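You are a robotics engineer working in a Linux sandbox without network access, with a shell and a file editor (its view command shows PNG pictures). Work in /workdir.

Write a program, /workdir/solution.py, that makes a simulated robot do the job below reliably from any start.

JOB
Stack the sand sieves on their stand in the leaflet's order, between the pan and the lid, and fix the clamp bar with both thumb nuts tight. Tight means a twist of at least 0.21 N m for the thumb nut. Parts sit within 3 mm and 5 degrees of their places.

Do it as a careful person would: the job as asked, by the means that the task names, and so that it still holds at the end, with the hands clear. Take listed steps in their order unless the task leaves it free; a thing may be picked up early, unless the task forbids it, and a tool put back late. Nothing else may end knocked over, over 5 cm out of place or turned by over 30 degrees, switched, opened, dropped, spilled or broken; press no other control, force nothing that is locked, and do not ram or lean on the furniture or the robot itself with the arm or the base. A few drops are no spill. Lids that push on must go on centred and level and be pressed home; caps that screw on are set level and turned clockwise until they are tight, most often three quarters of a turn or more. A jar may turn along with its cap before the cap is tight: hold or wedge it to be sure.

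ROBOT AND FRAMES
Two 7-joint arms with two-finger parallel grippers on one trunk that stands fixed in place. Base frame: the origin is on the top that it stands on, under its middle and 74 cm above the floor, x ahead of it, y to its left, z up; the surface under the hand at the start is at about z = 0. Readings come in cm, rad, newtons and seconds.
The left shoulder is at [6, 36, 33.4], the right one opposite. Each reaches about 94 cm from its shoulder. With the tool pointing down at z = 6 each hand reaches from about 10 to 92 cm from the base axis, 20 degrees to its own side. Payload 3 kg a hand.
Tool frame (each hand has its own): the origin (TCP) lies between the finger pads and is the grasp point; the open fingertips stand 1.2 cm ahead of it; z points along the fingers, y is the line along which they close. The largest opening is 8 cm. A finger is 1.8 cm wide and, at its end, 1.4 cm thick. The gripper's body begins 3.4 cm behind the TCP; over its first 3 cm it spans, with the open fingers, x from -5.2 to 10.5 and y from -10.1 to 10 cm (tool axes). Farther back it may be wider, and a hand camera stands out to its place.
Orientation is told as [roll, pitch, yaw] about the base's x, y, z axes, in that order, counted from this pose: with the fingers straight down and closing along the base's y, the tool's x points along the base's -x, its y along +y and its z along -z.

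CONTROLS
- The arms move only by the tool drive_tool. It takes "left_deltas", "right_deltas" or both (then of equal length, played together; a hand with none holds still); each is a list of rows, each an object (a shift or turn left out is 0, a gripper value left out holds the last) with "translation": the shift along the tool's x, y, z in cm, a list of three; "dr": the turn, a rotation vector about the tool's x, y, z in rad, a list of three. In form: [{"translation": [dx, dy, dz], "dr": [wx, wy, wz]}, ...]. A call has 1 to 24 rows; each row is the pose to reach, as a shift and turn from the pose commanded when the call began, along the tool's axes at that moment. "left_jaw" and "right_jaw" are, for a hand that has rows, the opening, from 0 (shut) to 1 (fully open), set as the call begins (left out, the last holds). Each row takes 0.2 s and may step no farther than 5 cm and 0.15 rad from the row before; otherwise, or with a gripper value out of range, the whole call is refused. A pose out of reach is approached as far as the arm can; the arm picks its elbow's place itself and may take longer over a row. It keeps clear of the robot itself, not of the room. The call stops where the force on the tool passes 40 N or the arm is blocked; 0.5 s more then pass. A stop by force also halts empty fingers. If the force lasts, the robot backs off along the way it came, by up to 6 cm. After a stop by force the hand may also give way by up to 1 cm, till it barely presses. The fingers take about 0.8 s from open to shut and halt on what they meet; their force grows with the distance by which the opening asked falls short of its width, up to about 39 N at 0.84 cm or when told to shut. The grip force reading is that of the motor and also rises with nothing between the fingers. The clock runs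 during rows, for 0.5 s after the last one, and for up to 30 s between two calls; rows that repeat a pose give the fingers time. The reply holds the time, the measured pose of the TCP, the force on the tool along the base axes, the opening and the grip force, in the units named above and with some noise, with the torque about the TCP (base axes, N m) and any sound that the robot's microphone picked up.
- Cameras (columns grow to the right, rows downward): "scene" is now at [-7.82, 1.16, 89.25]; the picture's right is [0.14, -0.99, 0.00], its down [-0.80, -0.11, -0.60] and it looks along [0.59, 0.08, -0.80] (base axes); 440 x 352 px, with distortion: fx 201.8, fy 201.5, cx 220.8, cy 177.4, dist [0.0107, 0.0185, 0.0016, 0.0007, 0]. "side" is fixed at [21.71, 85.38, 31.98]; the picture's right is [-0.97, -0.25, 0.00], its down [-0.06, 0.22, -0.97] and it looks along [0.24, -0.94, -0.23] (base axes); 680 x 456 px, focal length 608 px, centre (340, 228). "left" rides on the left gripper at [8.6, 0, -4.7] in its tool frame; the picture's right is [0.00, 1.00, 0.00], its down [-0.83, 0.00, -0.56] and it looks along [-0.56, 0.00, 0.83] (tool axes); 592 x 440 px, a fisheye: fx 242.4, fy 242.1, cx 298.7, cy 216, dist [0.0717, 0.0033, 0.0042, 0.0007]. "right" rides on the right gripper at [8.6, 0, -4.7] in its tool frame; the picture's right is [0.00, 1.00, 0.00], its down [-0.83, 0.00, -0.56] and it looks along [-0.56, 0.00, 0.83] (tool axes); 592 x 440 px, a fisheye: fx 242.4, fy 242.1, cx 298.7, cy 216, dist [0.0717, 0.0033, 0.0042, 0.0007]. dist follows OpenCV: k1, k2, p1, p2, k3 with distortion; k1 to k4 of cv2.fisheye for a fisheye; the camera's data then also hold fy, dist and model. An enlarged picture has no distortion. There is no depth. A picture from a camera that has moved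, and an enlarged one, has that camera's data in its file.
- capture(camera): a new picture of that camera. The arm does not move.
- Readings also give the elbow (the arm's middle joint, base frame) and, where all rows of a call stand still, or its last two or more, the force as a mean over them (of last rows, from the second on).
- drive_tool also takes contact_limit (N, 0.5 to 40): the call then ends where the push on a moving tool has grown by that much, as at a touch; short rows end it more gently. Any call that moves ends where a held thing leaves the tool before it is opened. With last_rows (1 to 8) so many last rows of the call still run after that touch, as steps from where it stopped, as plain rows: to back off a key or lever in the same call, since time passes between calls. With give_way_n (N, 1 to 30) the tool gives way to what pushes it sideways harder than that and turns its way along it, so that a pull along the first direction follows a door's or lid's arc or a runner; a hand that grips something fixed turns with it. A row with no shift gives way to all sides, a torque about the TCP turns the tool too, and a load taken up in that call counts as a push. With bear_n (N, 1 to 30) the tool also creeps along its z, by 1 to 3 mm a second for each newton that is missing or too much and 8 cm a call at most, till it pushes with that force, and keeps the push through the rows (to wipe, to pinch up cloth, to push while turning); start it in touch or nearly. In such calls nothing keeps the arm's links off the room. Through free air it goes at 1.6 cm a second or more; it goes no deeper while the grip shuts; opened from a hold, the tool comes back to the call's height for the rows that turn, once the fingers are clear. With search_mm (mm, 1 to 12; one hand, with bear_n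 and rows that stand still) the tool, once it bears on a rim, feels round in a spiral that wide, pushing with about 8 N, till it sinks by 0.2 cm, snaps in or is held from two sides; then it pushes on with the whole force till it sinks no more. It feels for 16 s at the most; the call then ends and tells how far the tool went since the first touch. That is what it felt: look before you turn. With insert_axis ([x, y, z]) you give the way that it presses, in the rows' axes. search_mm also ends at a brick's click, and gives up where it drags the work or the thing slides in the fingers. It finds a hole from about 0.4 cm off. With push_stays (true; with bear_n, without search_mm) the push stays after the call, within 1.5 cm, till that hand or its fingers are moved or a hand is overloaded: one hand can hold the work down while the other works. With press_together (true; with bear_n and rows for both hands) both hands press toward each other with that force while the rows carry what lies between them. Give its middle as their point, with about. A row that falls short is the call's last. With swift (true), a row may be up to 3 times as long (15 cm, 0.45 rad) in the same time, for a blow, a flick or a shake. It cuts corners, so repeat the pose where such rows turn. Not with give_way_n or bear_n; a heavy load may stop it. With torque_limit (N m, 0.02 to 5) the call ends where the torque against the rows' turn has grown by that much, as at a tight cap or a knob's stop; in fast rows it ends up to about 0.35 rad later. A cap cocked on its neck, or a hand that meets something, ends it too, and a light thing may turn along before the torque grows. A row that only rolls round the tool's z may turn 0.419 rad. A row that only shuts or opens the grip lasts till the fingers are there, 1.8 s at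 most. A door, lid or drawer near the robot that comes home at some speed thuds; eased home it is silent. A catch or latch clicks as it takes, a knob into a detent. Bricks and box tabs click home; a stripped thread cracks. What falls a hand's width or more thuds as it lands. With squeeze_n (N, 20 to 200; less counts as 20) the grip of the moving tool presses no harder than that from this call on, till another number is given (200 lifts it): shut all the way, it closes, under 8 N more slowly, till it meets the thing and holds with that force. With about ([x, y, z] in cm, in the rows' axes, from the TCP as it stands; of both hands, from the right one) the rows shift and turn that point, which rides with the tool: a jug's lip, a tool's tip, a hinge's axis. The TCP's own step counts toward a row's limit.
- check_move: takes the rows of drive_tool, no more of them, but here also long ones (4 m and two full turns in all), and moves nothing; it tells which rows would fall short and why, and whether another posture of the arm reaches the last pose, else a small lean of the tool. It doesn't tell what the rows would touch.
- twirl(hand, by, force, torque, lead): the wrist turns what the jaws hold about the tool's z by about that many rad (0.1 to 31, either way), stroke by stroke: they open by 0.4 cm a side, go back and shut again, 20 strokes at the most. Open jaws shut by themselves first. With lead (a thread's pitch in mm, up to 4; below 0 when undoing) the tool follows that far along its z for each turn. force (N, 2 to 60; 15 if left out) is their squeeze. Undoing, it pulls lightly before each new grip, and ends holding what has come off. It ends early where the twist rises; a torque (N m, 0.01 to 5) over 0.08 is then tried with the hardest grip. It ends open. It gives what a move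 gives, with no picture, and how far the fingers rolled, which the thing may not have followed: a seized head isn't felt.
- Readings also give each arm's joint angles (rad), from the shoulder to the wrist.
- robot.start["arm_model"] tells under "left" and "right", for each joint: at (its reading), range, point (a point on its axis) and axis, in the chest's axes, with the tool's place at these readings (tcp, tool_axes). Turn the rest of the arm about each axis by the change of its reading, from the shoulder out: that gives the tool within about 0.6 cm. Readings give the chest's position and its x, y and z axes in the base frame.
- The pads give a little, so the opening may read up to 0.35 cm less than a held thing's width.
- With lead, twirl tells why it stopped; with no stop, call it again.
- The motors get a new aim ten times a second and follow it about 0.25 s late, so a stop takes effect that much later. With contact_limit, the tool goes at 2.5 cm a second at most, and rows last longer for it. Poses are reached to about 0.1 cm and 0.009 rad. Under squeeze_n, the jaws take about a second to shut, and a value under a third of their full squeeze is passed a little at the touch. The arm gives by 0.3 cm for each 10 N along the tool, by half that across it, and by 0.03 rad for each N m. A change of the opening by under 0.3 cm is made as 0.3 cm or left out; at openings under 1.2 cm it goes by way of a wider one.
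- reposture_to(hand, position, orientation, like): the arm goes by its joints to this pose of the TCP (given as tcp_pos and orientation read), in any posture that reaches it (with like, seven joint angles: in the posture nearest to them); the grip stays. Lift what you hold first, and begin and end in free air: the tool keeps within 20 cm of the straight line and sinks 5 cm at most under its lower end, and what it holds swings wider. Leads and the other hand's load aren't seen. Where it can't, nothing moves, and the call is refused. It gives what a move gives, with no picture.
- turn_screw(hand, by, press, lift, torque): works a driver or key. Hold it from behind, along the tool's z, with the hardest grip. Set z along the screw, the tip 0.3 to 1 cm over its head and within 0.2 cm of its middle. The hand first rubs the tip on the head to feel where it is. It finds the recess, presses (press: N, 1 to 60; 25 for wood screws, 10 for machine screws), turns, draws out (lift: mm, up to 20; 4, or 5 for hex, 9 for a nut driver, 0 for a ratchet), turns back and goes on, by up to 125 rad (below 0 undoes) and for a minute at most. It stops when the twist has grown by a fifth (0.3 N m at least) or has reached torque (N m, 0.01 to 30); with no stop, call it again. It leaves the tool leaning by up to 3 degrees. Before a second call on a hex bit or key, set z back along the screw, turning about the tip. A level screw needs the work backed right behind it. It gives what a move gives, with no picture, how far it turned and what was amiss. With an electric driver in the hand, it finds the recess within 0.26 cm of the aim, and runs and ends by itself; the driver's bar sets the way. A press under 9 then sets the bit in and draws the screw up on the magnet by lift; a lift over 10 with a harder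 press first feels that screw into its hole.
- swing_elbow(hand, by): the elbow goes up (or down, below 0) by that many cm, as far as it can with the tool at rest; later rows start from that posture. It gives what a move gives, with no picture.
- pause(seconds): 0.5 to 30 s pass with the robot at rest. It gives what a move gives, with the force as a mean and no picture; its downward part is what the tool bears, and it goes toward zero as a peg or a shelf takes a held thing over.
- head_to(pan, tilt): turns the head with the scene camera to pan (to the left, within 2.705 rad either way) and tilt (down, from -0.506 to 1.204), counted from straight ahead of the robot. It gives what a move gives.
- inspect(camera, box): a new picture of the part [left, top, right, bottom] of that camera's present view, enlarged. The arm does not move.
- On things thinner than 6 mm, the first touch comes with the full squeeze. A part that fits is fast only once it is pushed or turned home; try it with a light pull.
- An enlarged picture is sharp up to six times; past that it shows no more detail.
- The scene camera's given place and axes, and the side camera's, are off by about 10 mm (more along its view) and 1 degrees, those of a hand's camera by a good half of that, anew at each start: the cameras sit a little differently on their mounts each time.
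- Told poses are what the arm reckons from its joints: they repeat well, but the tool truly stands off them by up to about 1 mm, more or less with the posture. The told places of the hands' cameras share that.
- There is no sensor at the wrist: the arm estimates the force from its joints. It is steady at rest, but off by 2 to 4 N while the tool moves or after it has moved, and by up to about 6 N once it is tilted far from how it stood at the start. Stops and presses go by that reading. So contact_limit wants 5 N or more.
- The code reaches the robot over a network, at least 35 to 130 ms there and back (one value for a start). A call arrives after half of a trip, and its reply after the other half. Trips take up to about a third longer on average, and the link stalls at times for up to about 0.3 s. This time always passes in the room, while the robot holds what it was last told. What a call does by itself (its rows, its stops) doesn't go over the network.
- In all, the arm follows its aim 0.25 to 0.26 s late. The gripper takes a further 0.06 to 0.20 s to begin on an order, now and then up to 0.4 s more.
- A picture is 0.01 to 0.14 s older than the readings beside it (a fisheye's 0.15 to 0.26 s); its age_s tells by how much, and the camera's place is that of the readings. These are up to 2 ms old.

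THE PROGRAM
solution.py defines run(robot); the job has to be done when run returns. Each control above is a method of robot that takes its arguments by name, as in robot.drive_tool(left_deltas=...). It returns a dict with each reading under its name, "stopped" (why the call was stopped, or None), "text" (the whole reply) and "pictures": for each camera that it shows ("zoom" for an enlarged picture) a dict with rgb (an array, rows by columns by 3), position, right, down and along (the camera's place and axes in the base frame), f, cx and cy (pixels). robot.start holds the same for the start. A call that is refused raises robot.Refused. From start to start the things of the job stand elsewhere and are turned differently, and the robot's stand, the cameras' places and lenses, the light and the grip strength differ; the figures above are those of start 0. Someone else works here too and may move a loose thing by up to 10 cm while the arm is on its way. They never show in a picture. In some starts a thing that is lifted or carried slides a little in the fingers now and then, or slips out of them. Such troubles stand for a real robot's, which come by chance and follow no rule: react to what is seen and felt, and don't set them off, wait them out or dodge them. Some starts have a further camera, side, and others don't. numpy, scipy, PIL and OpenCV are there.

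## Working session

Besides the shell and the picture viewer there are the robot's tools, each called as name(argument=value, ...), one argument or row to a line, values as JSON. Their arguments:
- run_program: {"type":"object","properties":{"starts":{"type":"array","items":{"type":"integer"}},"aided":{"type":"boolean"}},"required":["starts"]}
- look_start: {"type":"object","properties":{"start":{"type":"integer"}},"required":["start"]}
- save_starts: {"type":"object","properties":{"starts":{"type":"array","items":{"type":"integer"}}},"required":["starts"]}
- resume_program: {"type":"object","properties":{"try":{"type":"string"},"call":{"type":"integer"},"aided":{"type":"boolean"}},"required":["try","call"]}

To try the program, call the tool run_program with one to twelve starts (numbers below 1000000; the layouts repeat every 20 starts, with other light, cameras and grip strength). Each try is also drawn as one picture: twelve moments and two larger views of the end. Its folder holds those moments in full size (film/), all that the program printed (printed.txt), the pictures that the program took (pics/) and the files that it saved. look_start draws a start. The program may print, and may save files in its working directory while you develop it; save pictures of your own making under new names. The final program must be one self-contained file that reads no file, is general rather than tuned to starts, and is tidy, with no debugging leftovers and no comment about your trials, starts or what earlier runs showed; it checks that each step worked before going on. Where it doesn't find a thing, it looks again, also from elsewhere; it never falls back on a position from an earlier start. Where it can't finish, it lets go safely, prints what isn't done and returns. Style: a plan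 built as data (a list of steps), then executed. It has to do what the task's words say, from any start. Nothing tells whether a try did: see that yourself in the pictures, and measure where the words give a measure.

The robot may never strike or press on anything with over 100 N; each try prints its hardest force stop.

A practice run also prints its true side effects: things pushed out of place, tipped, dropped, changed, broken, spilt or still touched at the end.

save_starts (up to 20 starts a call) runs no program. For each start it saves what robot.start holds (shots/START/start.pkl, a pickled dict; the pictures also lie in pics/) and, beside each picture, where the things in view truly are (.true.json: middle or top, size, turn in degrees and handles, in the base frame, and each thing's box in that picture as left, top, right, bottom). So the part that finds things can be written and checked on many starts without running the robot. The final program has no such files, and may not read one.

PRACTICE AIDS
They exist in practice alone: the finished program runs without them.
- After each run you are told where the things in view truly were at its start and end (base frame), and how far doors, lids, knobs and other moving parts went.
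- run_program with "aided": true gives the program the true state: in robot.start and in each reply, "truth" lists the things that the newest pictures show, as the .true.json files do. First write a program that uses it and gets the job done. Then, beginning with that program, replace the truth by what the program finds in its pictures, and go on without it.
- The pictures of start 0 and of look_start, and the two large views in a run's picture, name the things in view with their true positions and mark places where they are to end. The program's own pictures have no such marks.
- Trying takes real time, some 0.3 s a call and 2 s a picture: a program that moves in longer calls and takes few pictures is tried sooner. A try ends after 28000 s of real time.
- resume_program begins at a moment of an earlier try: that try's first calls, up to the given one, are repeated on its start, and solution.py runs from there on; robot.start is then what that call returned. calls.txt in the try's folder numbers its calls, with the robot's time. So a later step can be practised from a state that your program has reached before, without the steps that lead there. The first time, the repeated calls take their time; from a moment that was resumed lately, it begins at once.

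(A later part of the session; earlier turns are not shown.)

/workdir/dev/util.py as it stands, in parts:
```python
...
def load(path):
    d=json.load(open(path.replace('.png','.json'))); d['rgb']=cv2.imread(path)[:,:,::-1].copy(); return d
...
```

```bash
cd /workdir && cat src/c_vision.py
```

```text
# ---------------------------------------------------------------- seeing


class View:
    """A picture with its camera. The mount corrects the camera's told place (3) and axes (3)."""

    def __init__(self, picture, mount=np.zeros(6)):
        left, _, right = np.linalg.svd(np.array([picture["right"], picture["down"], picture["along"]]).T)
        self.told = pose(picture["position"], left @ right)
        self.focal = np.array([picture["f"], picture.get("fy", picture["f"])])
        self.centre = np.array([picture["cx"], picture["cy"]])
        self.fisheye = picture["dist"] if picture.get("model") == "fisheye" else None
        self.image = cv2.GaussianBlur(picture["rgb"].astype(np.float32), (0, 0), 0.7)
        self.size = np.array(self.image.shape[1::-1])
        self.camera = None
        self.remount(mount)

    def remount(self, mount):
        self.camera = self.told @ pose(mount[:3], turn(mount[3:]))
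        return self

    def project(self, points):
        ray = (points - self.camera[:3, 3]) @ self.camera[:3, :3]
        if self.fisheye is None:
            return ray[..., :2] / np.maximum(ray[..., 2:], 0.1) * self.focal + self.centre
        side = np.hypot(ray[..., 0], ray[..., 1]) + 1e-9
        angle = np.arctan2(side, ray[..., 2])
        bent = angle * np.polyval([*self.fisheye[::-1], 1], angle ** 2)
        return ray[..., :2] * (bent / side)[..., None] * self.focal + self.centre

    def shows(self, pixels, border=3):
        inside = np.all((pixels > border) & (pixels < self.size - border), -1)
        if self.fisheye is not None:
            inside &= np.linalg.norm((pixels - self.centre) / self.focal, axis=-1) < 1.15
        return inside

    def sample(self, pixels):
        pixels = np.atleast_2d(np.clip(pixels, -9, 9999) - 0.5).astype(np.float32)
        grid = pixels if pixels.ndim == 3 else pixels[None]
        colours = cv2.remap(self.image, grid, None, cv2.INTER_LINEAR, borderMode=cv2.BORDER_REPLICATE)
        return colours.reshape(*pixels.shape[:-1], 3)

    def colours(self, points):
        return self.sample(self.project(points))

    def from_above(self, middle, half, z, cell):
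        """The level plane at z as a picture (x down the rows, y along them), and what of it is in view."""
        steps = np.arange(-round(half / cell), round(half / cell) + 1) * cell
        x, y = np.meshgrid(middle[0] + steps, middle[1] + steps, indexing="ij")
        pixels = self.project(np.dstack([x, y, np.full_like(x, z)]))
        return self.sample(pixels), self.shows(pixels), np.dstack([x, y])


def hue_and_saturation(colours):
    hsv = cv2.cvtColor(np.float32(colours).reshape(1, -1, 3) / 255, cv2.COLOR_RGB2HSV)
    return hsv[0, :, 0].reshape(np.shape(colours)[:-1]), hsv[0, :, 1].reshape(np.shape(colours)[:-1])


def behind_posts(view, points, posts):
    """Which points are hidden by upright cylinders, each given as (x, y, radius, bottom, top)."""
    sight = view.camera[:3, 3] - points
    hidden = np.zeros(len(points), bool)
    for x, y, radius, bottom, top in posts:
        nearest = np.sum(([x, y] - points[:, :2]) * sight[:, :2], 1) / np.sum(sight[:, :2] ** 2, 1)
        low, high = (np.clip((z - points[:, 2]) / sight[:, 2], 0, 1) for z in (bottom, top))
        passing = points[:, :2] + np.clip(nearest, low, high)[:, None] * sight[:, :2]
        hidden |= (np.linalg.norm(passing - [x, y], axis=1) < radius) & (high > 0)
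    return hidden


class EdgeTrace:
    """The edges that a picture shows within reach of where a model expects them."""

    def __init__(self, view, edges, place, tint, reach, hidden=None):
        points, normals = carry(place, edges[:, :3]), edges[:, 3:] @ place[:3, :3].T
        pixels = view.project(points)
        along = view.project(points + 0.01 * np.cross(place[:3, 2], normals)) - pixels
        across = np.c_[along[:, 1], -along[:, 0]] / (np.linalg.norm(along, axis=1)[:, None] + 1e-12)
        across *= np.sign(np.sum((view.project(points + 0.01 * normals) - pixels) * across, 1))[:, None]
        self.scale = np.median(np.linalg.norm(along, axis=1)) / 0.01
        span = int(np.clip(reach * self.scale, 2, 60))
        offsets = np.arange(-span - 1.5, span + 1.6, 0.5)
        profile = view.sample(pixels[:, None] + offsets[None, :, None] * across[:, None]) @ np.float32(tint)
        drop, offsets = profile[:, :-2] - profile[:, 2:], offsets[1:-1]
        peaks = (drop[:, 1:-1] >= drop[:, :-2]) & (drop[:, 1:-1] > drop[:, 2:])
        best = np.argmax(peaks * drop[:, 1:-1] * np.exp(-(offsets[1:-1] / span) ** 2), 1) + 1
        before, peak, after = (drop[np.arange(len(best)), best + k] for k in (-1, 0, 1))
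        between = np.clip(0.5 * (before - after) / np.minimum(before - 2 * peak + after, -1e-6), -1, 1)
        self.expected = view.shows(pixels, span)
        if hidden is not None:
            self.expected &= ~hidden(view, points)
        self.found = self.expected & (peak > 0.8 + 0.015 * np.abs(profile).mean(1)) & peaks.any(1)
        self.view, self.points, self.across = view, edges[self.found, :3], across[self.found]
        self.pixels = (pixels + (offsets[best] + between / 2)[:, None] * across)[self.found]

    def misses(self, place):
        """How far the model's edges lie off the picture's, in pixels."""
        return np.sum((self.view.project(carry(place, self.points)) - self.pixels) * self.across, 1)

    def agreement(self, place):
        close = np.abs(self.misses(place)) < max(0.7, 0.035 * self.scale)
        return close.sum() / max(self.expected.sum(), 0.3 * len(self.expected))


def settle(misses, values, spread, tolerance):
    """Robust least squares, drawn to zero values with the given spreads."""
    for _ in range(4):
        now = misses(values)
        slopes = np.array([(misses(values + 1e-5 * e) - now) / 1e-5 for e in np.eye(len(values))]).T
        weights = 1 / (tolerance ** 2 + now ** 2)
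        normal = slopes.T @ (slopes * weights[:, None]) + np.diag(spread ** -2.0)
        values = values - np.linalg.solve(normal, slopes.T @ (weights * now) + values / spread ** 2)
    return values


def nudged(place, change):
    return pose(place[:3, 3] + change[:3], turn(change[3:]) @ place[:3, :3])


def fit(views, edges, tint, guess, spread, reaches=(0.25, 0.15, 0.08, 0.08), hidden=None):
    """The pose at which the edges match the views, and the share of them that does.

    spread tells how far x, y, z and the turns about them may differ from the guess.
    """
    spread, change = np.maximum(spread, 1e-5), np.zeros(6)
    for reach in reaches:
        traces = [EdgeTrace(view, edges, nudged(guess, change), tint, reach, hidden) for view in views]
        change = settle(lambda c: np.concatenate([t.misses(nudged(guess, c)) for t in traces]),
                        change, spread, max(0.5, 0.2 * reach * traces[0].scale))
    place = nudged(guess, change)
    return place, np.mean([trace.agreement(place) for trace in traces])


def spot(view, edges, tint, middle, half, z, yaws=(0.0,), count=1, cell=0.1):
    """The best matches of a level model with its origin at z, in a square: (score, pose), best first."""
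    margin = int(np.linalg.norm(edges[:, :2], axis=1).max() / cell) + 2
    scores = 0
    for height in np.unique(edges[:, 2]):
        colours, shown, places = view.from_above(middle, half + margin * cell, z + height, cell)
        shade = cv2.GaussianBlur(colours @ np.float32(tint), (0, 0), 0.8)
        slopes = np.array(np.gradient(shade))
        slopes *= shown / (np.hypot(*slopes) + 0.7 + 0.025 * colours.mean(2))
        layer = []
        for yaw in yaws:
            rows = edges[edges[:, 2] == height].reshape(-1, 3) @ turn(UP * yaw).T
            kernel = np.zeros((2 * margin + 1, 2 * margin + 1, 2), np.float32)
            np.add.at(kernel, tuple((np.round(rows[::2, :2] / cell).astype(int) + margin).T), -rows[1::2, :2])
            layer.append(sum(cv2.filter2D(np.float32(slopes[k]), -1, kernel[..., k]) for k in (0, 1)))
        scores = scores + np.array(layer)[:, margin:-margin, margin:-margin] / len(edges)
    best, places = scores.max(0), places[margin:-margin, margin:-margin]
    matches = []
    for _ in range(count):
        i, j = np.unravel_index(best.argmax(), best.shape)
        matches.append((best[i, j], level([*places[i, j], z], yaws[scores[:, i, j].argmax()])))
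        best[np.linalg.norm(places - places[i, j], axis=2) < 2.0] = -1
    return matches


def looks_like(view, kind, place):
    """Whether the colours at a pose are those of this kind of part."""
    def median(radius, z=0.0):
        return np.median(view.colours(carry(place, circle(radius, z)[:, :3])), 0)

    if kind is BAR:
        face = np.median(view.colours(carry(place, oblong(5, -0.6, 0.6)[:, :3])), 0)
        return np.ptp(face) < 12 + 0.15 * face.max() and face.max() < 130
    if kind is LID:
        disc = median(2.3, -1.85)
        return hue_and_saturation(disc)[1] < 0.25 and median(0.5, -0.3).mean() < 0.65 * disc.mean()
    hue, saturation = hue_and_saturation(median(0.95 if kind is NUT else 2.57))
    if kind is PAN:
        return saturation < 0.22 and median(0.5).mean() > 0.4 * median(2.57).mean()
    return saturation > 0.3 and abs(wrap(hue - kind.hue, 360)) < 24


def find_parts(view, kind, middle, half, count=1, z=None):
    """Upright parts of a kind within a square, as (agreement, pose), best first."""
    z = kind.rests_on + kind.height if z is None else z
    yaws = np.radians(np.arange(0, 180, 3)) if kind is BAR else (0.0,)
    slant = 0.08 if kind is BAR else 0
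    spread = np.array([0.5, 0.5, 0.4, slant, slant, 0.05 if kind is BAR else 0])
    found = []
    for score, guess in spot(view, kind.edges, kind.tint, middle, half, z, yaws, count + 3,
                             0.1 if half < 8 else 0.15):
        if score > 0.12:
            place, agreement = fit([view], kind.edges, kind.tint, guess, spread,
                                   (0.5, 0.35, 0.25, 0.15, 0.1, 0.08))
            if agreement > 0.55 and looks_like(view, kind, place):
                if all(apart(place, other) > 1.5 for _, other in found):
                    found.append((agreement, place))
    return sorted(found, key=lambda match: -match[0])[:count]


def rod_posts(stand):
    return [(*carry(stand, [side * ROD_OFFSET, 0, 0])[:2], ROD_RADIUS + 0.08, 0, STUD_TOP) for side in (-1, 1)]


def fit_stand(views, guess, posts=(), rise=0.0, reaches=(0.25, 0.15, 0.08, 0.08)):
    posts = [*posts, *rod_posts(guess)]
    return fit(views, STAND_EDGES, GREY, guess, np.array([0.5, 0.5, rise, 0, 0, 0.05]), reaches,
               lambda view, points: behind_posts(view, points, posts))


def find_stand(view, middle, half, stack_top=0.0):
    """The stand's pose (x along its rods) and the share of its edges that match."""
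    best = (None, 0.0)
    for _, ring in spot(view, RING[:48] if stack_top else RING, GREY, middle, half, 0.0, count=4, cell=0.12):
        scores, yaws = [], np.radians(np.arange(0, 360, 2))
        for yaw in yaws:
            sides = [view.colours(carry(level(ring[:3, 3], yaw), STAND_EDGES[:, :3] + k * STAND_EDGES[:, 3:]))
                     for k in (-0.15, 0.15)]
            scores.append(np.tanh(np.log((sides[0].sum(1) + 9) / (sides[1].sum(1) + 9))).mean())
        guess = level(ring[:3, 3], yaws[np.argmax(scores)])
        stack = [(*ring[:2, 3], 2.8, 0, stack_top)] if stack_top else []
        best = max(best, fit_stand([view], guess, stack, 0.5, (0.35, 0.25, 0.15, 0.1)), key=lambda m: m[1])
    return best


def label_heading(view, place):
    """Where a sieve's two labels face (to within a half turn), and whether an end of one was in view."""
    towards = view.camera[:3, 3] - place[:3, 3]
    angles = np.arctan2(towards[1], towards[0]) + np.radians(np.arange(-62, 62.1, 0.5))
    wall = np.array([[place[:3, 3] + 2.76 * bearing(a) - UP * depth for a in angles]
                     for depth in np.linspace(0.65, 1.45, 9)])
    colours = view.colours(wall)
    paper = np.clip((0.6 - np.percentile(hue_and_saturation(colours)[1], 30, axis=0)) / 0.25, 0, 1)
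    headings = np.radians(np.arange(0, 180, 0.5))
    covered = np.abs(wrap(angles - headings[:, None], np.pi)) < LABEL_HALF_ANGLE
    wrong = np.abs(covered - paper).mean(1)
    best = headings[wrong < wrong.min() + 1e-4]
    return np.angle(np.exp(2j * best).mean()) / 2, paper.mean() > 0.05 and wrong.min() < 0.12


def find_leaflet(view):
    """The middle of the leaflet's lower edge, with x pointing behind it, and how well it matched."""
    cell, reach = 0.25, 100
    colours, shown, places = view.from_above((50, 0), 55, 0.2, cell)
    saturation = hue_and_saturation(colours)[1]
    paper = np.float32((saturation < 0.25) & (colours.mean(2) > 0.55 * np.median(colours.mean(2)[shown])) & shown)
    paper[places[..., 0] < 35] = 0
    x, y = (np.mgrid[-reach:reach + 1, -reach:reach + 1] * cell)
    best = (None, -1.0)
    for yaw in np.radians(np.arange(-30, 30.1, 1)):
        behind, aside = x * np.cos(yaw) + y * np.sin(yaw), np.abs(y * np.cos(yaw) - x * np.sin(yaw))
        strip = (behind > 0) & (behind < 0.8)
        sheet, ends = strip & (aside < LEAFLET_HALF), strip & (np.abs(aside - LEAFLET_HALF - 1.5) < 1.5)
        table = (behind < 0) & (behind > -0.8) & (aside < LEAFLET_HALF)
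        scores = cv2.filter2D(paper, -1, np.float32(1.0 * sheet - ends - table) / sheet.sum())
        if scores.max() > best[1]:
            best = (level([*places[np.unravel_index(scores.argmax(), scores.shape)], 0], yaw), scores.max())
    return best


def on_leaflet(leaflet, to_right, upward):
    return carry(leaflet, np.stack([upward * np.sin(LEAFLET_LEAN), -to_right, upward * np.cos(LEAFLET_LEAN)], -1))


def read_leaflet(view, leaflet):
    """The sieves' colours in the order of the leaflet's steps, or None where they can't be made out."""
    order, patch = [], np.mgrid[-2:2.01:0.1, -1.6:1.61:0.1]
    for to_right, upward in LEAFLET_SIEVE_CELLS:
        hue, saturation = hue_and_saturation(view.colours(on_leaflet(leaflet, to_right + patch[0], upward + patch[1])))
        shares = {name: np.mean((np.abs(wrap(hue - HUES[name], 360)) < 24) & (saturation > 0.45)) for name in HUES}
        order.append(max(shares, key=shares.get))
        if shares[order[-1]] < 0.25:
            return None
    return order if len(set(order)) == len(SIEVES) else None
```

```bash
cd /workdir && cat dev/kin.py dev/util.py dev/base.py dev/t_det.py dev/mont.py; cat solution.py; nproc; free -g
```

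```text
import numpy as np, cv2
def turn(axis,a): return cv2.Rodrigues(np.asarray(axis,float)*a)[0]
def unit(v): return np.asarray(v,float)/np.linalg.norm(v)
def wrap(a): return (a+np.pi)%(2*np.pi)-np.pi
def angle_about(w,a,b):
    a,b=a-w*(w@a),b-w*(w@b)
    return np.arctan2(w@np.cross(a,b),a@b)
def two_turns(w1,w2,a,b):
    c=w1@w2; n=np.cross(w1,w2)
    u=(c*(w2@a)-w1@b)/(c*c-1); v=(c*(w1@b)-w2@a)/(c*c-1)
    h=(a@a-u*u-v*v-2*u*v*c)/(n@n)
    if h<0: return []
    return [(angle_about(w1,m,b),angle_about(w2,a,m)) for m in (u*w1+v*w2+s*np.sqrt(h)*n for s in(1,-1))]
class Kin:
    def __init__(s,m,chest):
        s.q0=np.array(m['at']); s.lo,s.hi=np.array(m['range']).T
        s.pt=np.array(m['point'])+chest; s.ax=np.array([unit(a) for a in m['axis']])
        s.tcp=np.array(m['tcp'])+chest; s.R=np.array(m['tool_axes']).T
    def fk(s,q):
        R,t=np.eye(3),np.zeros(3); P=[];A=[]
        for i in range(7):
            P.append(R@s.pt[i]+t); A.append(R@s.ax[i]); r=turn(s.ax[i],q[i]-s.q0[i])
            R,t=R@r,t+R@(s.pt[i]-r@s.pt[i])
        return R@s.tcp+t,R@s.R,np.array(P),np.array(A)
    def ik(s,p,R,q7):
        S,E,W=s.pt[0],s.pt[3],s.pt[4]; ax=s.ax
        Rt=R@s.R.T; G=Rt@turn(ax[6],s.q0[6]-q7)
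        w=p+Rt@(s.pt[6]-s.tcp)+G@(W-s.pt[6])
        a,b=W-E,S-E
        c=(a@a+b@b-(w-S)@(w-S))/(2*np.linalg.norm(a)*np.linalg.norm(b))
        if abs(c)>1: return []
        out=[]
        for sg in(1,-1):
            t4=angle_about(ax[3],a,b)+sg*np.arccos(c); r4=turn(ax[3],t4)
            for t5,t6 in two_turns(ax[4],ax[5],G.T@(S-w),r4.T@b+E-W):
                H=G@(r4@turn(ax[4],t5)@turn(ax[5],t6)).T
                for t1,t2 in two_turns(ax[0],ax[1],ax[2],H@ax[2]):
                    t3=angle_about(ax[2],ax[1],(turn(ax[0],t1)@turn(ax[1],t2)).T@H@ax[1])
                    mid=(s.lo+s.hi)/2
                    q=mid+wrap(s.q0+[t1,t2,t3,t4,t5,t6,q7-s.q0[6]]-mid)
                    if np.all(q>s.lo) and np.all(q<s.hi): out.append(q)
        return out
import json,glob,time,pickle,sys
import numpy as np, cv2
np.set_printoptions(precision=2,suppress=True,linewidth=200)
def src(*names):
    g={}
    exec(compile(''.join(open(f).read() for f in sorted(glob.glob('/workdir/src/*.py'))),'all','exec'),g); return g
def load(path):
    d=json.load(open(path.replace('.png','.json'))); d['rgb']=cv2.imread(path)[:,:,::-1].copy(); return d
def draw(v,pts,scale=1,im=None,col=(0,0,255)):
    if im is None: im=cv2.resize(np.clip(v.image,0,255).astype(np.uint8),None,fx=scale,fy=scale,interpolation=cv2.INTER_CUBIC)[:,:,::-1].copy()
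    for p in v.project(pts):
        if np.all(abs(p)<5000): cv2.circle(im,tuple(int(x) for x in ((p*scale-0.5)*16)),12,col,-1,cv2.LINE_AA,4)
    return im
def sheet(ims,cols,path):
    h=max(i.shape[0] for i in ims); w=max(i.shape[1] for i in ims)
    W=np.zeros((h*((len(ims)+cols-1)//cols),w*cols,3),np.uint8)
    for k,i in enumerate(ims): W[h*(k//cols):h*(k//cols)+i.shape[0],w*(k%cols):w*(k%cols)+i.shape[1]]=i
    cv2.imwrite(path,W)
import numpy as np, cv2, pickle, time
from scipy.spatial.transform import Rotation as Rot
np.set_printoptions(precision=3,suppress=True,linewidth=200)
R0=np.diag([-1.,1.,-1.])
def rot_of(o): return Rot.from_euler('xyz',o).as_matrix()@R0
def ori(roll=0,pitch=0,yaw=0): return rot_of(np.radians([roll,pitch,yaw]))
class Arm:
    def __init__(s,robot,name):
        s.r=robot; s.n=name; s.sync(robot.start)
    def sync(s,rep):
        s.rep=rep; s.p=np.array(rep[s.n+'_tcp_pos'],float); s.R=rot_of(rep[s.n+'_orientation']); s.q=np.array(rep[s.n+'_joint angles'])
    def go(s,p,R=None,jaw=None,step=4.0,say=False,**kw):
        p=np.array(p,float); R=s.R if R is None else R
        while True:
            d=s.R.T@(p-s.p); w=Rot.from_matrix(s.R.T@R).as_rotvec()
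            n=max(1,int(np.ceil(max(np.linalg.norm(d)/step,np.linalg.norm(w)/0.14))))
            m=min(n,24)
            rows=[{'translation':list(d*(i+1)/n),'dr':list(w*(i+1)/n)} for i in range(m)]
            a={s.n+'_deltas':rows}
            if jaw is not None: a[s.n+'_jaw']=jaw
            rep=s.r.drive_tool(**a,**kw); s.sync(rep)
            odd=[l for l in rep['text'].split('\n') if not l.startswith(('left_','right_','chest','head','time')) and 'joints allow' not in l]
            if say or odd: print(s.n,rep['time'],'to',p,'err',s.p-p,Rot.from_matrix(s.R@R.T).as_rotvec(),'q',s.q,'elbow',rep[s.n+'_elbow'],'F',rep[s.n+'_force'],odd)
            if rep['stopped'] or m==n: return rep
sys=__import__('sys'); sys.path.insert(0,'dev')
from util import *
globals().update(src())
for s in (0,9,17):
    T=json.load(open(f'shots/{s}/pics/000_scene.true.json'))['things']
    def tr(n): return [t for t in T if t['name']==n]
    for arm in ('left','right'):
        F=sorted(glob.glob(f'runs/008_start{s}/pics/*_{arm}.png'))[1:]
        m=np.load(f'dev/mount_{s}{arm[0].upper()}.npy') if (s,arm)!=(9,'left') else np.zeros(6)
        for f in F[:5:2]:
            v=View(load(f),m); t=time.time(); out=[]
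            for k,n in ([(k,k.name) for k in SIEVES.values()] if arm=='left' else [(PAN,'sieve pan'),(LID,'sieve lid'),(BAR,'clamp bar'),(NUT,'thumb nut')]):
                r=find_parts(v,k,(35,25 if arm=='left' else -25),25,len(tr(n)))
                for a,p in r:
                    e=min((p[:2,3]-x['centre'][:2] for x in tr(n)),key=np.linalg.norm)
                    lab=''
                    if arm=='left':
                        h,ok=label_heading(v,p); lab=f" L{np.degrees(wrap(h-np.radians(tr(n)[0]['yaw']+90),np.pi)):.0f}{'' if ok else '?'}"
                    out.append(f"{n[:6] if arm=='left' else k.name} {a:.2f} {np.linalg.norm(e):.2f} z{p[2,3]:.2f}{lab}")
                if len(r)<len(tr(n)): out.append(n+' MISSING')
            p,a=find_stand(v,(32,0),20); x=tr('sieve stand')[0]
            out.append(f"stand {a:.2f} {np.linalg.norm(p[:2,3]-x['centre'][:2]):.2f} {np.degrees(wrap(yaw_of(p)-np.radians(x['yaw']))):.1f}")
            p,a=find_leaflet(v); x=tr('sieve leaflet')[0]
            out.append(f"leaf {a:.2f} {carry(p,[9.65,0,0])[:2]-x['centre'][:2]} {read_leaflet(v,p)}")
            print(s,arm,' | '.join(out),'%.1fs'%(time.time()-t))
import sys
from PIL import Image
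out=sys.argv[1]; cols=int(sys.argv[2]); fs=sys.argv[3:]
ims=[]
for f in fs:
    r=f.endswith('@'); im=Image.open(f.rstrip('@')).convert('RGB')
    ims.append(im.rotate(180) if r else im)
w=max(i.width for i in ims); h=max(i.height for i in ims)
W=Image.new('RGB',(w*cols,h*((len(ims)+cols-1)//cols)))
for i,im in enumerate(ims): W.paste(im,(w*(i%cols),h*(i//cols)))
W.save(out)
import numpy as np, cv2, pickle, time
from scipy.spatial.transform import Rotation as Rot
np.set_printoptions(precision=3,suppress=True,linewidth=200)
R0=np.diag([-1.,1.,-1.])
def rot_of(o): return Rot.from_euler('xyz',o).as_matrix()@R0
def ori(roll=0,pitch=0,yaw=0): return rot_of(np.radians([roll,pitch,yaw]))
class Arm:
    def __init__(s,robot,name):
        s.r=robot; s.n=name; s.sync(robot.start)
    def sync(s,rep):
        s.rep=rep; s.p=np.array(rep[s.n+'_tcp_pos'],float); s.R=rot_of(rep[s.n+'_orientation']); s.q=np.array(rep[s.n+'_joint angles'])
    def go(s,p,R=None,jaw=None,step=4.0,say=False,**kw):
        p=np.array(p,float); R=s.R if R is None else R
        while True:
            d=s.R.T@(p-s.p); w=Rot.from_matrix(s.R.T@R).as_rotvec()
            n=max(1,int(np.ceil(max(np.linalg.norm(d)/step,np.linalg.norm(w)/0.14))))
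            m=min(n,24)
            rows=[{'translation':list(d*(i+1)/n),'dr':list(w*(i+1)/n)} for i in range(m)]
            a={s.n+'_deltas':rows}
            if jaw is not None: a[s.n+'_jaw']=jaw
            rep=s.r.drive_tool(**a,**kw); s.sync(rep)
            odd=[l for l in rep['text'].split('\n') if not l.startswith(('left_','right_','chest','head','time')) and 'joints allow' not in l]
            if say or odd: print(s.n,rep['time'],'to',p,'err',s.p-p,Rot.from_matrix(s.R@R.T).as_rotvec(),'q',s.q,'elbow',rep[s.n+'_elbow'],'F',rep[s.n+'_force'],odd)
            if rep['stopped'] or m==n: return rep
import numpy as np, cv2
def turn(axis,a): return cv2.Rodrigues(np.asarray(axis,float)*a)[0]
def unit(v): return np.asarray(v,float)/np.linalg.norm(v)
def wrap(a): return (a+np.pi)%(2*np.pi)-np.pi
def angle_about(w,a,b):
    a,b=a-w*(w@a),b-w*(w@b)
    return np.arctan2(w@np.cross(a,b),a@b)
def two_turns(w1,w2,a,b):
    c=w1@w2; n=np.cross(w1,w2)
    u=(c*(w2@a)-w1@b)/(c*c-1); v=(c*(w1@b)-w2@a)/(c*c-1)
    h=(a@a-u*u-v*v-2*u*v*c)/(n@n)
    if h<0: return []
    return [(angle_about(w1,m,b),angle_about(w2,a,m)) for m in (u*w1+v*w2+s*np.sqrt(h)*n for s in(1,-1))]
class Kin:
    def __init__(s,m,chest):
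        s.q0=np.array(m['at']); s.lo,s.hi=np.array(m['range']).T
        s.pt=np.array(m['point'])+chest; s.ax=np.array([unit(a) for a in m['axis']])
        s.tcp=np.array(m['tcp'])+chest; s.R=np.array(m['tool_axes']).T
    def fk(s,q):
        R,t=np.eye(3),np.zeros(3); P=[];A=[]
        for i in range(7):
            P.append(R@s.pt[i]+t); A.append(R@s.ax[i]); r=turn(s.ax[i],q[i]-s.q0[i])
            R,t=R@r,t+R@(s.pt[i]-r@s.pt[i])
        return R@s.tcp+t,R@s.R,np.array(P),np.array(A)
    def ik(s,p,R,q7):
        S,E,W=s.pt[0],s.pt[3],s.pt[4]; ax=s.ax
        Rt=R@s.R.T; G=Rt@turn(ax[6],s.q0[6]-q7)
        w=p+Rt@(s.pt[6]-s.tcp)+G@(W-s.pt[6])
        a,b=W-E,S-E
        c=(a@a+b@b-(w-S)@(w-S))/(2*np.linalg.norm(a)*np.linalg.norm(b))
        if abs(c)>1: return []
        out=[]
        for sg in(1,-1):
            t4=angle_about(ax[3],a,b)+sg*np.arccos(c); r4=turn(ax[3],t4)
            for t5,t6 in two_turns(ax[4],ax[5],G.T@(S-w),r4.T@b+E-W):
                H=G@(r4@turn(ax[4],t5)@turn(ax[5],t6)).T
                for t1,t2 in two_turns(ax[0],ax[1],ax[2],H@ax[2]):
                    t3=angle_about(ax[2],ax[1],(turn(ax[0],t1)@turn(ax[1],t2)).T@H@ax[1])
                    mid=(s.lo+s.hi)/2
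                    q=mid+wrap(s.q0+[t1,t2,t3,t4,t5,t6,q7-s.q0[6]]-mid)
                    if np.all(q>s.lo) and np.all(q<s.hi): out.append(q)
        return out
def ori_of(R): return list(Rot.from_matrix(R@R0.T).as_euler('xyz'))
def fish(pic,P):
    d=(np.array(P,float)-pic['position'])@np.array([pic['right'],pic['down'],pic['along']]).T
    r=np.hypot(d[:,0],d[:,1]); th=np.arctan2(r,d[:,2]); k=pic['dist']
    td=th*(1+k[0]*th**2+k[1]*th**4+k[2]*th**6+k[3]*th**8)
    return d[:,:2]*(td/r)[:,None]*[pic['f'],pic['fy']]+[pic['cx'],pic['cy']]
def run(robot):
    L=Arm(robot,'left'); R=Arm(robot,'right')
    T={}
    for t in robot.start['truth']['things'] if isinstance(robot.start['truth'],dict) else robot.start['truth']: T[t['name']]=np.array(t['centre'])
    print(T)
    for A in (L,R): A.K=Kin(robot.start['arm_model'][A.n],np.array(robot.start['chest position']))
    def to(A,q):
        p,M,_,_=A.K.fk(q)
        rep=robot.reposture_to(hand=A.n,position=list(p),orientation=ori_of(M),like=list(q)); A.sync(rep)
    def best(A,p,M):
        c=[q for q7 in np.arange(-3.5,2,0.05) for q in A.K.ik(np.array(p),M,q7) if abs(q[4])<1.2 and abs(q[0])<1.5]
        m=lambda q: min(np.min(np.minimum(q-A.K.lo,A.K.hi-q)),0.15)+A.K.fk(q)[2][3,2]/50-0.03*abs(q[2])-0.1*abs(q[4])
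        return max(c,key=m)
    def look(A,tag,zooms):
        robot.pause(seconds=0.5)
        pic=robot.capture(camera=A.n)['pictures'][A.n]; print('VIEW',A.n,tag,A.p,A.q)
        for c,s in zooms:
            uv=fish(pic,[c+s*np.array(k) for k in ((1,0,0),(-1,0,0),(0,1,0),(0,-1,0),(0,0,.4),(0,0,-.4))])
            b=[max(0,uv[:,0].min()),max(0,uv[:,1].min()),min(592,uv[:,0].max()),min(440,uv[:,1].max())]
            try: robot.inspect(camera=A.n,box=[int(x) for x in b])
            except robot.Refused as e: print('refused',e)
    for A in (L,R): A.go(A.p+[-6,0,33-A.p[2]])
    to(L,best(L,(42,42,30),ori())); to(R,best(R,(42,-42,30),ori()))
    S=T['sieve stand'].copy(); S[2]=2
    for A,sg,c in ((L,-1,T['red sieve']),(R,1,(T['clamp bar']+T['sieve pan']+T['sieve lid'])/3)):
        for yaw,z in ((0,24),(-50*sg*-1*-1,23),(60*sg,23),(120*sg,23),(175*sg,23)):
            M=ori(0,0,yaw); p=np.array([max(c[0],37),c[1],z])
            to(A,best(A,p,M)); look(A,'board',[(c,13)])
        for yaw,z in ((175*sg,26),(110*sg,23),(45*sg,23),(-15*sg,23)):
            M=ori(0,0,yaw); p=np.array([max(S[0],29),S[1],z])
            to(A,best(A,p,M)); look(A,'stand',[(S,8)])
        to(A,best(A,(42,-42*sg,30),ori()))
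2
               total        used        free      shared  buff/cache   available
Mem:               3           0           3           0           0           3
Swap:              0           0           0
```

View /workdir/start0/pics/000_scene.png

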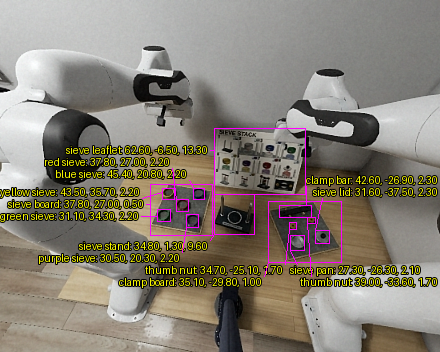

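View /workdir/start0/pics/000_side.png

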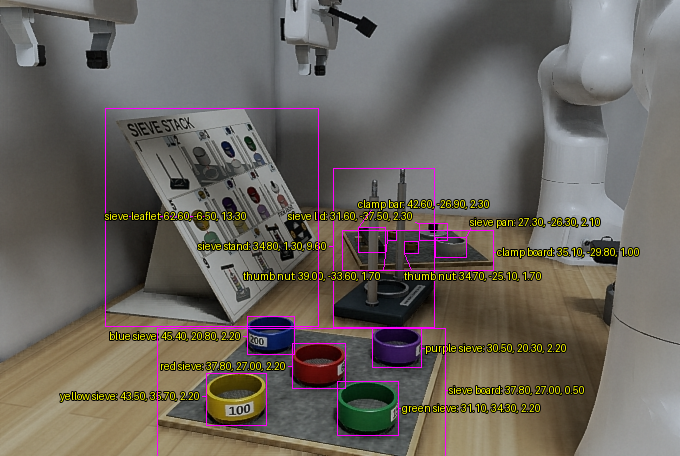

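```bash
cd /workdir && cat dev/tab.py && python3 dev/tab.py | cut -c1-330; ls runs/008_start0/pics | head -60 | tr '\n' ' '; python3 - <<'E'
import pickle
s=pickle.load(open('/workdir/shots/0/start.pkl','rb'))
print(s.keys()); print(s['arm_model'])
E
```

```text
import json,pickle,glob,numpy as np
from PIL import Image
for s in range(20):
    T={}
    for f in glob.glob(f'shots/{s}/pics/*.true.json'):
        for t in json.load(open(f))['things']:
            T[(t['name'],tuple(t['centre']))]=t
    st=pickle.load(open(f'shots/{s}/start.pkl','rb'))
    print('==',s,list(st['pictures']),st['left_tcp_pos'],st['right_tcp_pos'],st['head pan, tilt'],st['chest position'])
    print('  '+'; '.join(f"{k[0].replace('sieve ','').replace(' sieve','')} {t['centre'][0]},{t['centre'][1]} y{t['yaw']:.0f}" + (f" {t['size']}" if k[0] in('sieve stand','clamp bar','sieve leaflet') else '') for k,t in sorted(T.items())))
ims=[Image.open(f'shots/{s}/pics/000_scene.png') for s in range(20)]
W=Image.new('RGB',(440*4,352*5))
for i,im in enumerate(ims): W.paste(im,(440*(i%4),352*(i//4)))
W.save('view/scenes.png')
== 0 ['scene', 'right', 'left', 'side'] [60.44, 33.04, 33.9] [51.79, -19.43, 33.83] [0.141, 0.932] [0.02, 0.0, 33.4]
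  blue 45.4,20.8 y-17; clamp bar 42.6,-26.9 y-69 [15.2, 2.4, 1.3]; clamp board 35.1,-29.8 y-69; green 31.1,34.3 y-92; purple 30.5,20.3 y-92; red 37.8,27.0 y-92; board 37.8,27.0 y-92; leaflet 62.6,-6.5 y-90 [42.0, 19.3, 26.5]; lid 31.6,-37.5 y-69; pan 27.3,-26.3 y-69; stand 34.8,1.3 y-100 [16.5, 10.0, 19.2]; thumb nut 34.7,-25.1 
== 1 ['scene', 'right', 'left', 'side'] [56.05, 9.75, 35.74] [53.29, -33.3, 29.07] [-0.295, 1.154] [-0.0, 0.0, 33.4]
  blue 35.6,10.9 y-85; clamp bar 38.4,-39.6 y-93 [15.2, 2.4, 1.3]; clamp board 30.4,-39.2 y-93; green 21.4,24.2 y-85; purple 22.6,10.2 y-85; red 29.0,17.9 y-85; leaflet 56.3,-10.6 y-93 [42.0, 19.3, 26.5]; lid 22.2,-45.2 y163; pan 25.9,-31.9 y169; stand 24.2,-8.8 y-121 [16.5, 10.0, 19.2]; thumb nut 31.4,-43.8 y-93; thumb nut 31.9
== 2 ['scene', 'right', 'left', 'side'] [46.88, 30.78, 28.74] [62.56, -13.77, 26.37] [0.003, 1.082] [0.0, -0.02, 33.4]
  blue 38.4,21.8 y-97; clamp bar 41.9,-32.6 y-107 [15.2, 2.4, 1.3]; clamp board 34.3,-30.3 y-107; green 27.1,37.7 y-97; purple 25.5,23.8 y-97; red 33.3,30.0 y-97; board 33.3,30.0 y-97; leaflet 61.7,-1.4 y-89 [42.0, 19.3, 26.5]; lid 25.5,-35.3 y133; pan 30.2,-22.8 y-107; stand 37.5,0.6 y-81 [16.5, 10.0, 19.2]; thumb nut 34.2,-35.
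== 3 ['scene', 'right', 'left', 'side'] [56.13, 30.49, 28.11] [59.83, -10.98, 28.91] [0.066, 1.082] [0.0, 0.0, 33.41]
  blue 41.0,23.3 y-99; clamp bar 44.2,-22.6 y-91 [15.2, 2.4, 1.3]; clamp board 36.2,-22.5 y-91; green 30.4,39.6 y-99; purple 28.3,25.8 y-99; red 36.3,31.6 y-99; board 36.3,31.6 y-99; leaflet 62.3,1.5 y-88 [42.0, 19.3, 26.5]; lid 30.1,-28.4 y-91; pan 28.6,-16.3 y134; stand 34.0,2.2 y-92 [16.5, 10.0, 19.2]; thumb nut 35.6,-28.6 y-
== 4 ['scene', 'right', 'left', 'side'] [66.17, 15.44, 33.22] [48.57, -22.82, 27.2] [-0.166, 1.115] [0.0, -0.0, 33.4]
  blue 39.2,15.5 y166; clamp bar 42.4,-38.8 y-115 [15.2, 2.4, 1.3]; clamp board 35.1,-35.4 y-115; green 24.8,27.8 y-78; purple 27.6,14.1 y-78; red 33.1,22.4 y-78; leaflet 62.6,-3.1 y-90 [42.0, 19.3, 26.5]; lid 25.5,-39.0 y115; pan 31.0,-26.7 y85; stand 35.6,-6.8 y-89 [16.5, 10.0, 19.2]; thumb nut 34.4,-40.0 y-115; thumb nut 38.2
== 5 ['scene', 'right', 'left', 'side'] [53.34, 17.07, 27.98] [57.14, -29.45, 35.39] [-0.133, 1.103] [-0.01, 0.02, 33.39]
  blue 41.2,14.6 y45; clamp bar 44.9,-33.7 y-85 [15.2, 2.4, 1.3]; clamp board 37.0,-34.4 y-85; green 27.3,29.9 y41; purple 31.8,14.8 y13; red 35.7,22.7 y-80; board 35.7,22.7 y-80; leaflet 63.1,-5.0 y-90 [42.0, 19.3, 26.5]; lid 30.4,-41.2 y-10; pan 30.5,-29.0 y-85; stand 31.1,-5.0 y-78 [16.5, 10.0, 19.2]; thumb nut 37.9,-29.8 y-8
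== 6 ['scene', 'right', 'left', 'side'] [57.23, 23.34, 34.84] [50.75, -17.11, 29.38] [-0.065, 1.072] [0.0, -0.0, 33.42]
  blue 42.6,20.5 y-80; clamp bar 43.5,-27.8 y-77 [15.2, 2.4, 1.3]; clamp board 35.8,-29.6 y-77; green 27.3,32.5 y-80; purple 29.8,18.7 y-80; red 35.4,26.8 y-80; board 35.4,26.8 y-80; leaflet 62.4,12.3 y-91 [42.0, 19.3, 26.5]; lid 31.3,-36.9 y-77; pan 28.5,-25.2 y-77; stand 36.6,1.0 y-63 [16.5, 10.0, 19.2]; thumb nut 36.0,-24.9 y
== 7 ['scene', 'right', 'left', 'side'] [48.32, 42.87, 26.43] [53.5, -1.88, 31.23] [0.162, 1.119] [0.0, -0.01, 33.4]
  blue 38.4,29.9 y-99; clamp bar 42.6,-20.5 y-103 [15.2, 2.4, 1.3]; clamp board 36.7,-18.7 y-97; green 27.8,46.2 y-99; purple 25.7,32.3 y-99; red 33.6,38.2 y-99; board 33.6,38.2 y-99; leaflet 63.0,9.5 y-90 [42.0, 19.3, 26.5]; lid 30.0,-23.9 y-97; pan 31.4,-12.0 y-97; stand 27.0,10.2 y-76 [16.5, 10.0, 19.2]; thumb nut 37.4,-23.3 
== 8 ['scene', 'right', 'left', 'side'] [56.41, 35.47, 29.43] [51.43, -8.9, 31.83] [0.007, 1.103] [-0.02, -0.0, 33.38]
  blue 38.2,24.2 y-163; clamp bar 37.7,-21.7 y-67 [15.2, 2.4, 1.3]; clamp board 30.3,-24.8 y-67; green 25.3,37.8 y-98; purple 23.4,23.9 y-98; red 31.3,29.9 y-98; board 31.3,29.9 y-98; leaflet 58.1,5.1 y-90 [42.0, 19.3, 26.5]; lid 27.0,-32.7 y-67; pan 22.4,-21.6 y-67; stand 30.1,4.2 y39 [16.5, 10.0, 19.2]; thumb nut 29.7,-20.2 y-
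== 9 ['scene', 'right', 'left', 'side'] [66.1, 21.88, 25.94] [53.44, -30.38, 32.11] [-0.178, 1.059] [0.01, -0.0, 33.4]
  blue 41.6,11.1 y-91; clamp bar 43.8,-35.3 y89 [15.2, 2.4, 1.3]; clamp board 34.5,-38.5 y-64; green 30.5,26.7 y88; purple 28.7,11.9 y-91; red 35.8,18.7 y-91; board 35.8,18.7 y-91; leaflet 62.1,-17.2 y-91 [42.0, 19.3, 26.5]; lid 31.8,-46.5 y-64; pan 26.5,-35.7 y-64; stand 37.8,-9.7 y-87 [16.5, 10.0, 19.2]; thumb nut 33.7,-33.8 y
== 10 ['scene', 'right', 'left', 'side'] [48.46, 32.9, 31.7] [50.61, -13.98, 36.42] [-0.031, 1.148] [0.02, 0.01, 33.41]
  blue 36.3,21.0 y-96; clamp bar 39.6,-24.7 y-82 [15.2, 2.4, 1.3]; clamp board 31.7,-25.8 y-82; green 25.0,36.8 y-96; purple 23.4,22.9 y-96; red 31.2,29.1 y-96; board 31.2,29.1 y-96; leaflet 57.5,-2.3 y-90 [42.0, 19.3, 26.5]; lid 26.6,-32.6 y-82; pan 24.9,-20.7 y-82; stand 24.7,1.2 y120 [16.5, 10.0, 19.2]; thumb nut 33.6,-20.7 y
== 11 ['scene', 'right', 'left', 'side'] [52.67, 22.72, 29.01] [58.09, -21.04, 29.59] [0.03, 1.07] [0.0, -0.01, 33.41]
  blue 43.1,20.6 y-86; clamp bar 43.4,-25.0 y-81 [15.2, 2.4, 1.3]; clamp board 35.5,-26.2 y-81; green 28.2,32.6 y-31; purple 30.1,20.1 y-86; red 36.5,27.6 y-86; board 36.5,27.6 y-86; leaflet 62.7,-0.6 y-91 [42.0, 19.3, 26.5]; lid 29.8,-34.0 y9; pan 28.7,-21.1 y-81; stand 32.7,-1.0 y-101 [16.5, 10.0, 19.2]; thumb nut 36.1,-21.5 y
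== 12 ['scene', 'right', 'left', 'side'] [58.76, 32.68, 28.51] [64.28, -20.98, 35.82] [0.04, 1.087] [-0.01, -0.0, 33.39]
  blue 43.0,19.3 y-94; clamp bar 43.9,-29.6 y-92 [15.2, 2.4, 1.3]; green 31.2,34.8 y-94; purple 30.1,20.8 y-94; red 37.6,27.3 y-94; board 37.6,27.3 y-94; leaflet 63.0,-0.5 y-90 [42.0, 19.3, 26.5]; lid 29.7,-35.0 y-92; pan 30.2,-23.0 y-92; stand 33.7,1.8 y-91 [16.5, 10.0, 19.2]; thumb nut 37.1,-33.8 y-92; thumb nut 37.4,-24.8 y-9
== 13 ['scene', 'right', 'left', 'side'] [49.24, 17.45, 29.7] [51.21, -24.94, 27.28] [-0.188, 1.143] [-0.0, -0.0, 33.4]
  blue 35.7,15.7 y-99; clamp bar 38.6,-29.1 y103 [15.2, 2.4, 1.3]; clamp board 29.0,-30.1 y-93; green 25.2,32.1 y-99; purple 22.9,18.3 y-99; red 31.0,24.1 y-99; board 31.0,24.1 y-99; leaflet 56.5,-9.6 y-91 [42.0, 19.3, 26.5]; lid 22.7,-35.8 y-93; pan 25.0,-23.8 y-6; stand 25.0,-7.3 y-91 [16.5, 10.0, 19.2]; thumb nut 30.1,-34.7 y
== 14 ['scene', 'right', 'left', 'side'] [51.24, 38.26, 29.57] [57.61, -16.51, 34.38] [0.089, 1.058] [0.0, 0.01, 33.39]
  blue 43.7,26.1 y-95; clamp bar 43.2,-26.4 y-101 [15.2, 2.4, 1.3]; clamp board 35.4,-24.8 y-101; green 32.2,41.8 y-95; purple 30.8,27.9 y-95; red 38.5,34.2 y-95; board 38.5,34.2 y-95; leaflet 63.0,4.5 y-90 [42.0, 19.3, 26.5]; lid 28.3,-29.5 y-101; pan 30.6,-17.8 y-101; stand 37.4,2.7 y-74 [16.5, 10.0, 19.2]; thumb nut 35.7,-29.
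== 15 ['scene', 'right', 'left', 'side'] [56.38, 25.8, 34.59] [58.75, -28.43, 34.0] [-0.087, 1.082] [0.01, 0.0, 33.41]
  blue 42.1,15.8 y-98; clamp bar 42.8,-29.8 y-99 [15.2, 2.4, 1.3]; clamp board 34.9,-28.5 y-99; green 31.1,31.9 y-98; purple 29.3,18.1 y-98; red 37.1,24.1 y-98; board 37.1,24.1 y-98; leaflet 61.9,2.6 y-90 [42.0, 19.3, 26.5]; lid 26.7,-33.4 y-109; pan 30.0,-21.6 y-99; stand 32.8,-2.6 y-97 [16.5, 10.0, 19.2]; thumb nut 35.5,-33.1 
== 16 ['scene', 'right', 'left', 'side'] [51.82, 21.83, 35.75] [50.38, -20.28, 32.82] [-0.168, 1.091] [0.02, -0.02, 33.41]
  blue 43.5,16.8 y-81; clamp bar 46.0,-33.7 y-96 [15.2, 2.4, 1.3]; clamp board 38.0,-33.0 y-96; green 28.3,29.1 y-81; purple 30.6,15.3 y-81; red 36.4,23.3 y-81; board 36.4,23.3 y-81; leaflet 63.0,-5.5 y-90 [42.0, 19.3, 26.5]; lid 31.5,-38.4 y-96; pan 32.6,-26.4 y-96; stand 35.5,-6.5 y-81 [16.5, 10.0, 19.2]; thumb nut 38.9,-37.6 
== 17 ['scene', 'right', 'left', 'side'] [64.84, 25.55, 36.1] [59.04, -24.74, 34.84] [-0.168, 1.103] [0.01, 0.01, 33.41]
  blue 40.2,12.1 y-14; clamp bar 41.1,-33.5 y-98 [15.2, 2.4, 1.3]; clamp board 33.2,-32.3 y-98; green 31.6,27.9 y-35; purple 26.4,13.8 y-100; red 34.5,19.5 y-100; leaflet 61.5,-3.9 y-94 [42.0, 19.3, 26.5]; lid 26.4,-37.4 y-98; pan 28.1,-25.5 y-98; stand 29.5,-6.9 y-102 [16.5, 10.0, 19.2]; thumb nut 33.8,-29.9 y177; thumb nut 34.
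== 18 ['scene', 'right', 'left', 'side'] [55.16, 29.13, 26.07] [58.58, -19.8, 28.7] [0.023, 1.087] [-0.01, -0.01, 33.41]
  blue 45.1,20.6 y-87; clamp bar 41.8,-32.8 y-105 [15.2, 2.4, 1.3]; clamp board 34.0,-30.8 y-105; green 31.3,34.3 y-87; purple 30.3,19.9 y2; red 38.7,27.8 y-87; board 38.7,27.8 y-87; leaflet 63.1,-0.3 y-90 [42.0, 19.3, 26.5]; lid 26.7,-35.1 y-105; pan 29.7,-23.5 y-105; stand 35.5,-0.3 y-81 [16.5, 10.0, 19.2]; thumb nut 34.1,-35.
== 19 ['scene', 'right', 'left', 'side'] [46.77, 32.29, 30.34] [60.93, -11.64, 29.7] [0.019, 1.087] [0.01, -0.0, 33.41]
  blue 38.7,22.5 y-96; clamp bar 38.1,-24.7 y-99 [15.2, 2.4, 1.3]; clamp board 30.2,-23.5 y-99; green 27.2,38.2 y-96; purple 25.8,24.2 y-96; red 33.5,30.5 y-96; board 33.5,30.5 y-96; leaflet 58.1,3.4 y-91 [42.0, 19.3, 26.5]; lid 22.3,-27.2 y-38; pan 25.9,-15.8 y-152; stand 27.4,6.8 y-98 [16.5, 10.0, 19.2]; thumb nut 30.8,-28.1 y
000_left.json 000_left.png 000_right.json 000_right.png 000_scene.json 000_scene.png 000_side.json 000_side.png 008_left.json 008_left.png 009_zoom.json 009_zoom.png 013_left.json 013_left.png 014_zoom.json 014_zoom.png 018_left.json 018_left.png 019_zoom.json 019_zoom.png 022_left.json 022_left.png 023_zoom.json 023_zoom.png 027_left.json 027_left.png 028_zoom.json 028_zoom.png 031_left.json 031_left.png 032_zoom.json 032_zoom.png 036_left.json 036_left.png 037_zoom.json 037_zoom.png 040_left.json 040_left.png 041_zoom.json 041_zoom.png 045_left.json 045_left.png 046_zoom.json 046_zoom.png 051_right.json 051_right.png 052_zoom.json 052_zoom.png 055_right.json 055_right.png 056_zoom.json 056_zoom.png 060_right.json 060_right.png 061_zoom.json 061_zoom.png 064_right.json 064_right.png 065_zoom.json 065_zoom.png dict_keys(['stopped', 'text', 'time', 'left_tcp_pos', 'left_orientation', 'left_force',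 'left_ft_torque', 'left_opening', 'left_grip_force', 'left_joint angles', 'left_elbow', 'right_tcp_pos', 'right_orientation', 'right_force', 'right_ft_torque', 'right_opening', 'right_grip_force', 'right_joint angles', 'right_elbow', 'chest position', 'chest axes', 'head pan, tilt', 'pictures', 'arm_model'])
{'left': {'at': [0.06615, -0.01134, -0.01134, 2.06472, -0.00157, 1.08751, 0.05376], 'range': [[-2.86234, 2.86234], [-1.72788, 1.72788], [-2.86234, 2.86234], [0.10472, 3.03687], [-2.86234, 2.86234], [-0.57596, 3.12414], [-3.64774, 2.07694]], 'point': [[6.0, 36.0, 0.0], [6.0, 36.0, 0.0], [5.64, 36.02, 31.6], [13.88, 35.57, 31.69], [51.67, 33.5, 21.18], [51.67, 33.5, 21.18], [60.46, 33.03, 10.48]], 'axis': [[0.0, 0.0, -1.0], [0.0661, 0.9978, 0.0], [0.0113, -0.0007, -0.9999], [0.0547, 0.9985, -0.0001], [-0.8844, 0.0485, 0.4642], [0.0554, 0.9985, 0.0012], [-0.0006, -0.0012, 1.0]], 'slides': [False, False, False, False, False, False, False], 'tcp': [60.46, 33.04, 0.48], 'tool_axes': [[-1.0, 0.0016, -0.0006], [0.0016, 1.0, 0.0012], [0.0006, 0.0012, -1.0]]}, 'right': {'at': [0.25168, -0.18466, 0.09111, 2.26264, 0.0199, 1.06343, 0.33126], 'range': [[-2.86234, 2.86234], [-1.72788, 1.72788], [-2.86234, 2.86234], [0.10472, 3.03687], [-2.86234, 2.86234], [-0.57596, 3.12414], [-3.64774, 2.07694]], 'point': [[6.0, -36.0, 0.0], [6.0, -36.0, 0.0], [0.38, -37.45, 31.07], [8.01, -34.71, 32.57], [43.48, -22.31, 21.11], [43.48, -22.31, 21.11], [51.79, -19.44, 10.41]], 'axis': [[0.0, 0.0, 1.0], [-0.249, 0.9685, 0.0], [-0.1779, -0.0457, 0.983], [-0.3347, 0.9422, -0.0167], [0.8261, 0.2848, -0.4862], [-0.3256, 0.9455, 0.0006], [-0.0006, 0.0004, -1.0]], 'slides': [False, False, False, False, False, False, False], 'tcp': [51.79, -19.44, 0.41], 'tool_axes': [[-1.0, -0.0004, 0.0006], [-0.0004,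 1.0, 0.0004], [-0.0006, 0.0004, -1.0]]}}
```

```bash
cd /workdir && python3 dev/mont.py view/m.png 3 $(ls runs/008_start0/pics/*_left.png | sed -n '2p;3p;6p') $(ls runs/008_start0/pics/*_right.png | sed -n '2p;4p;8p') && echo ok
```

```text
ok
```

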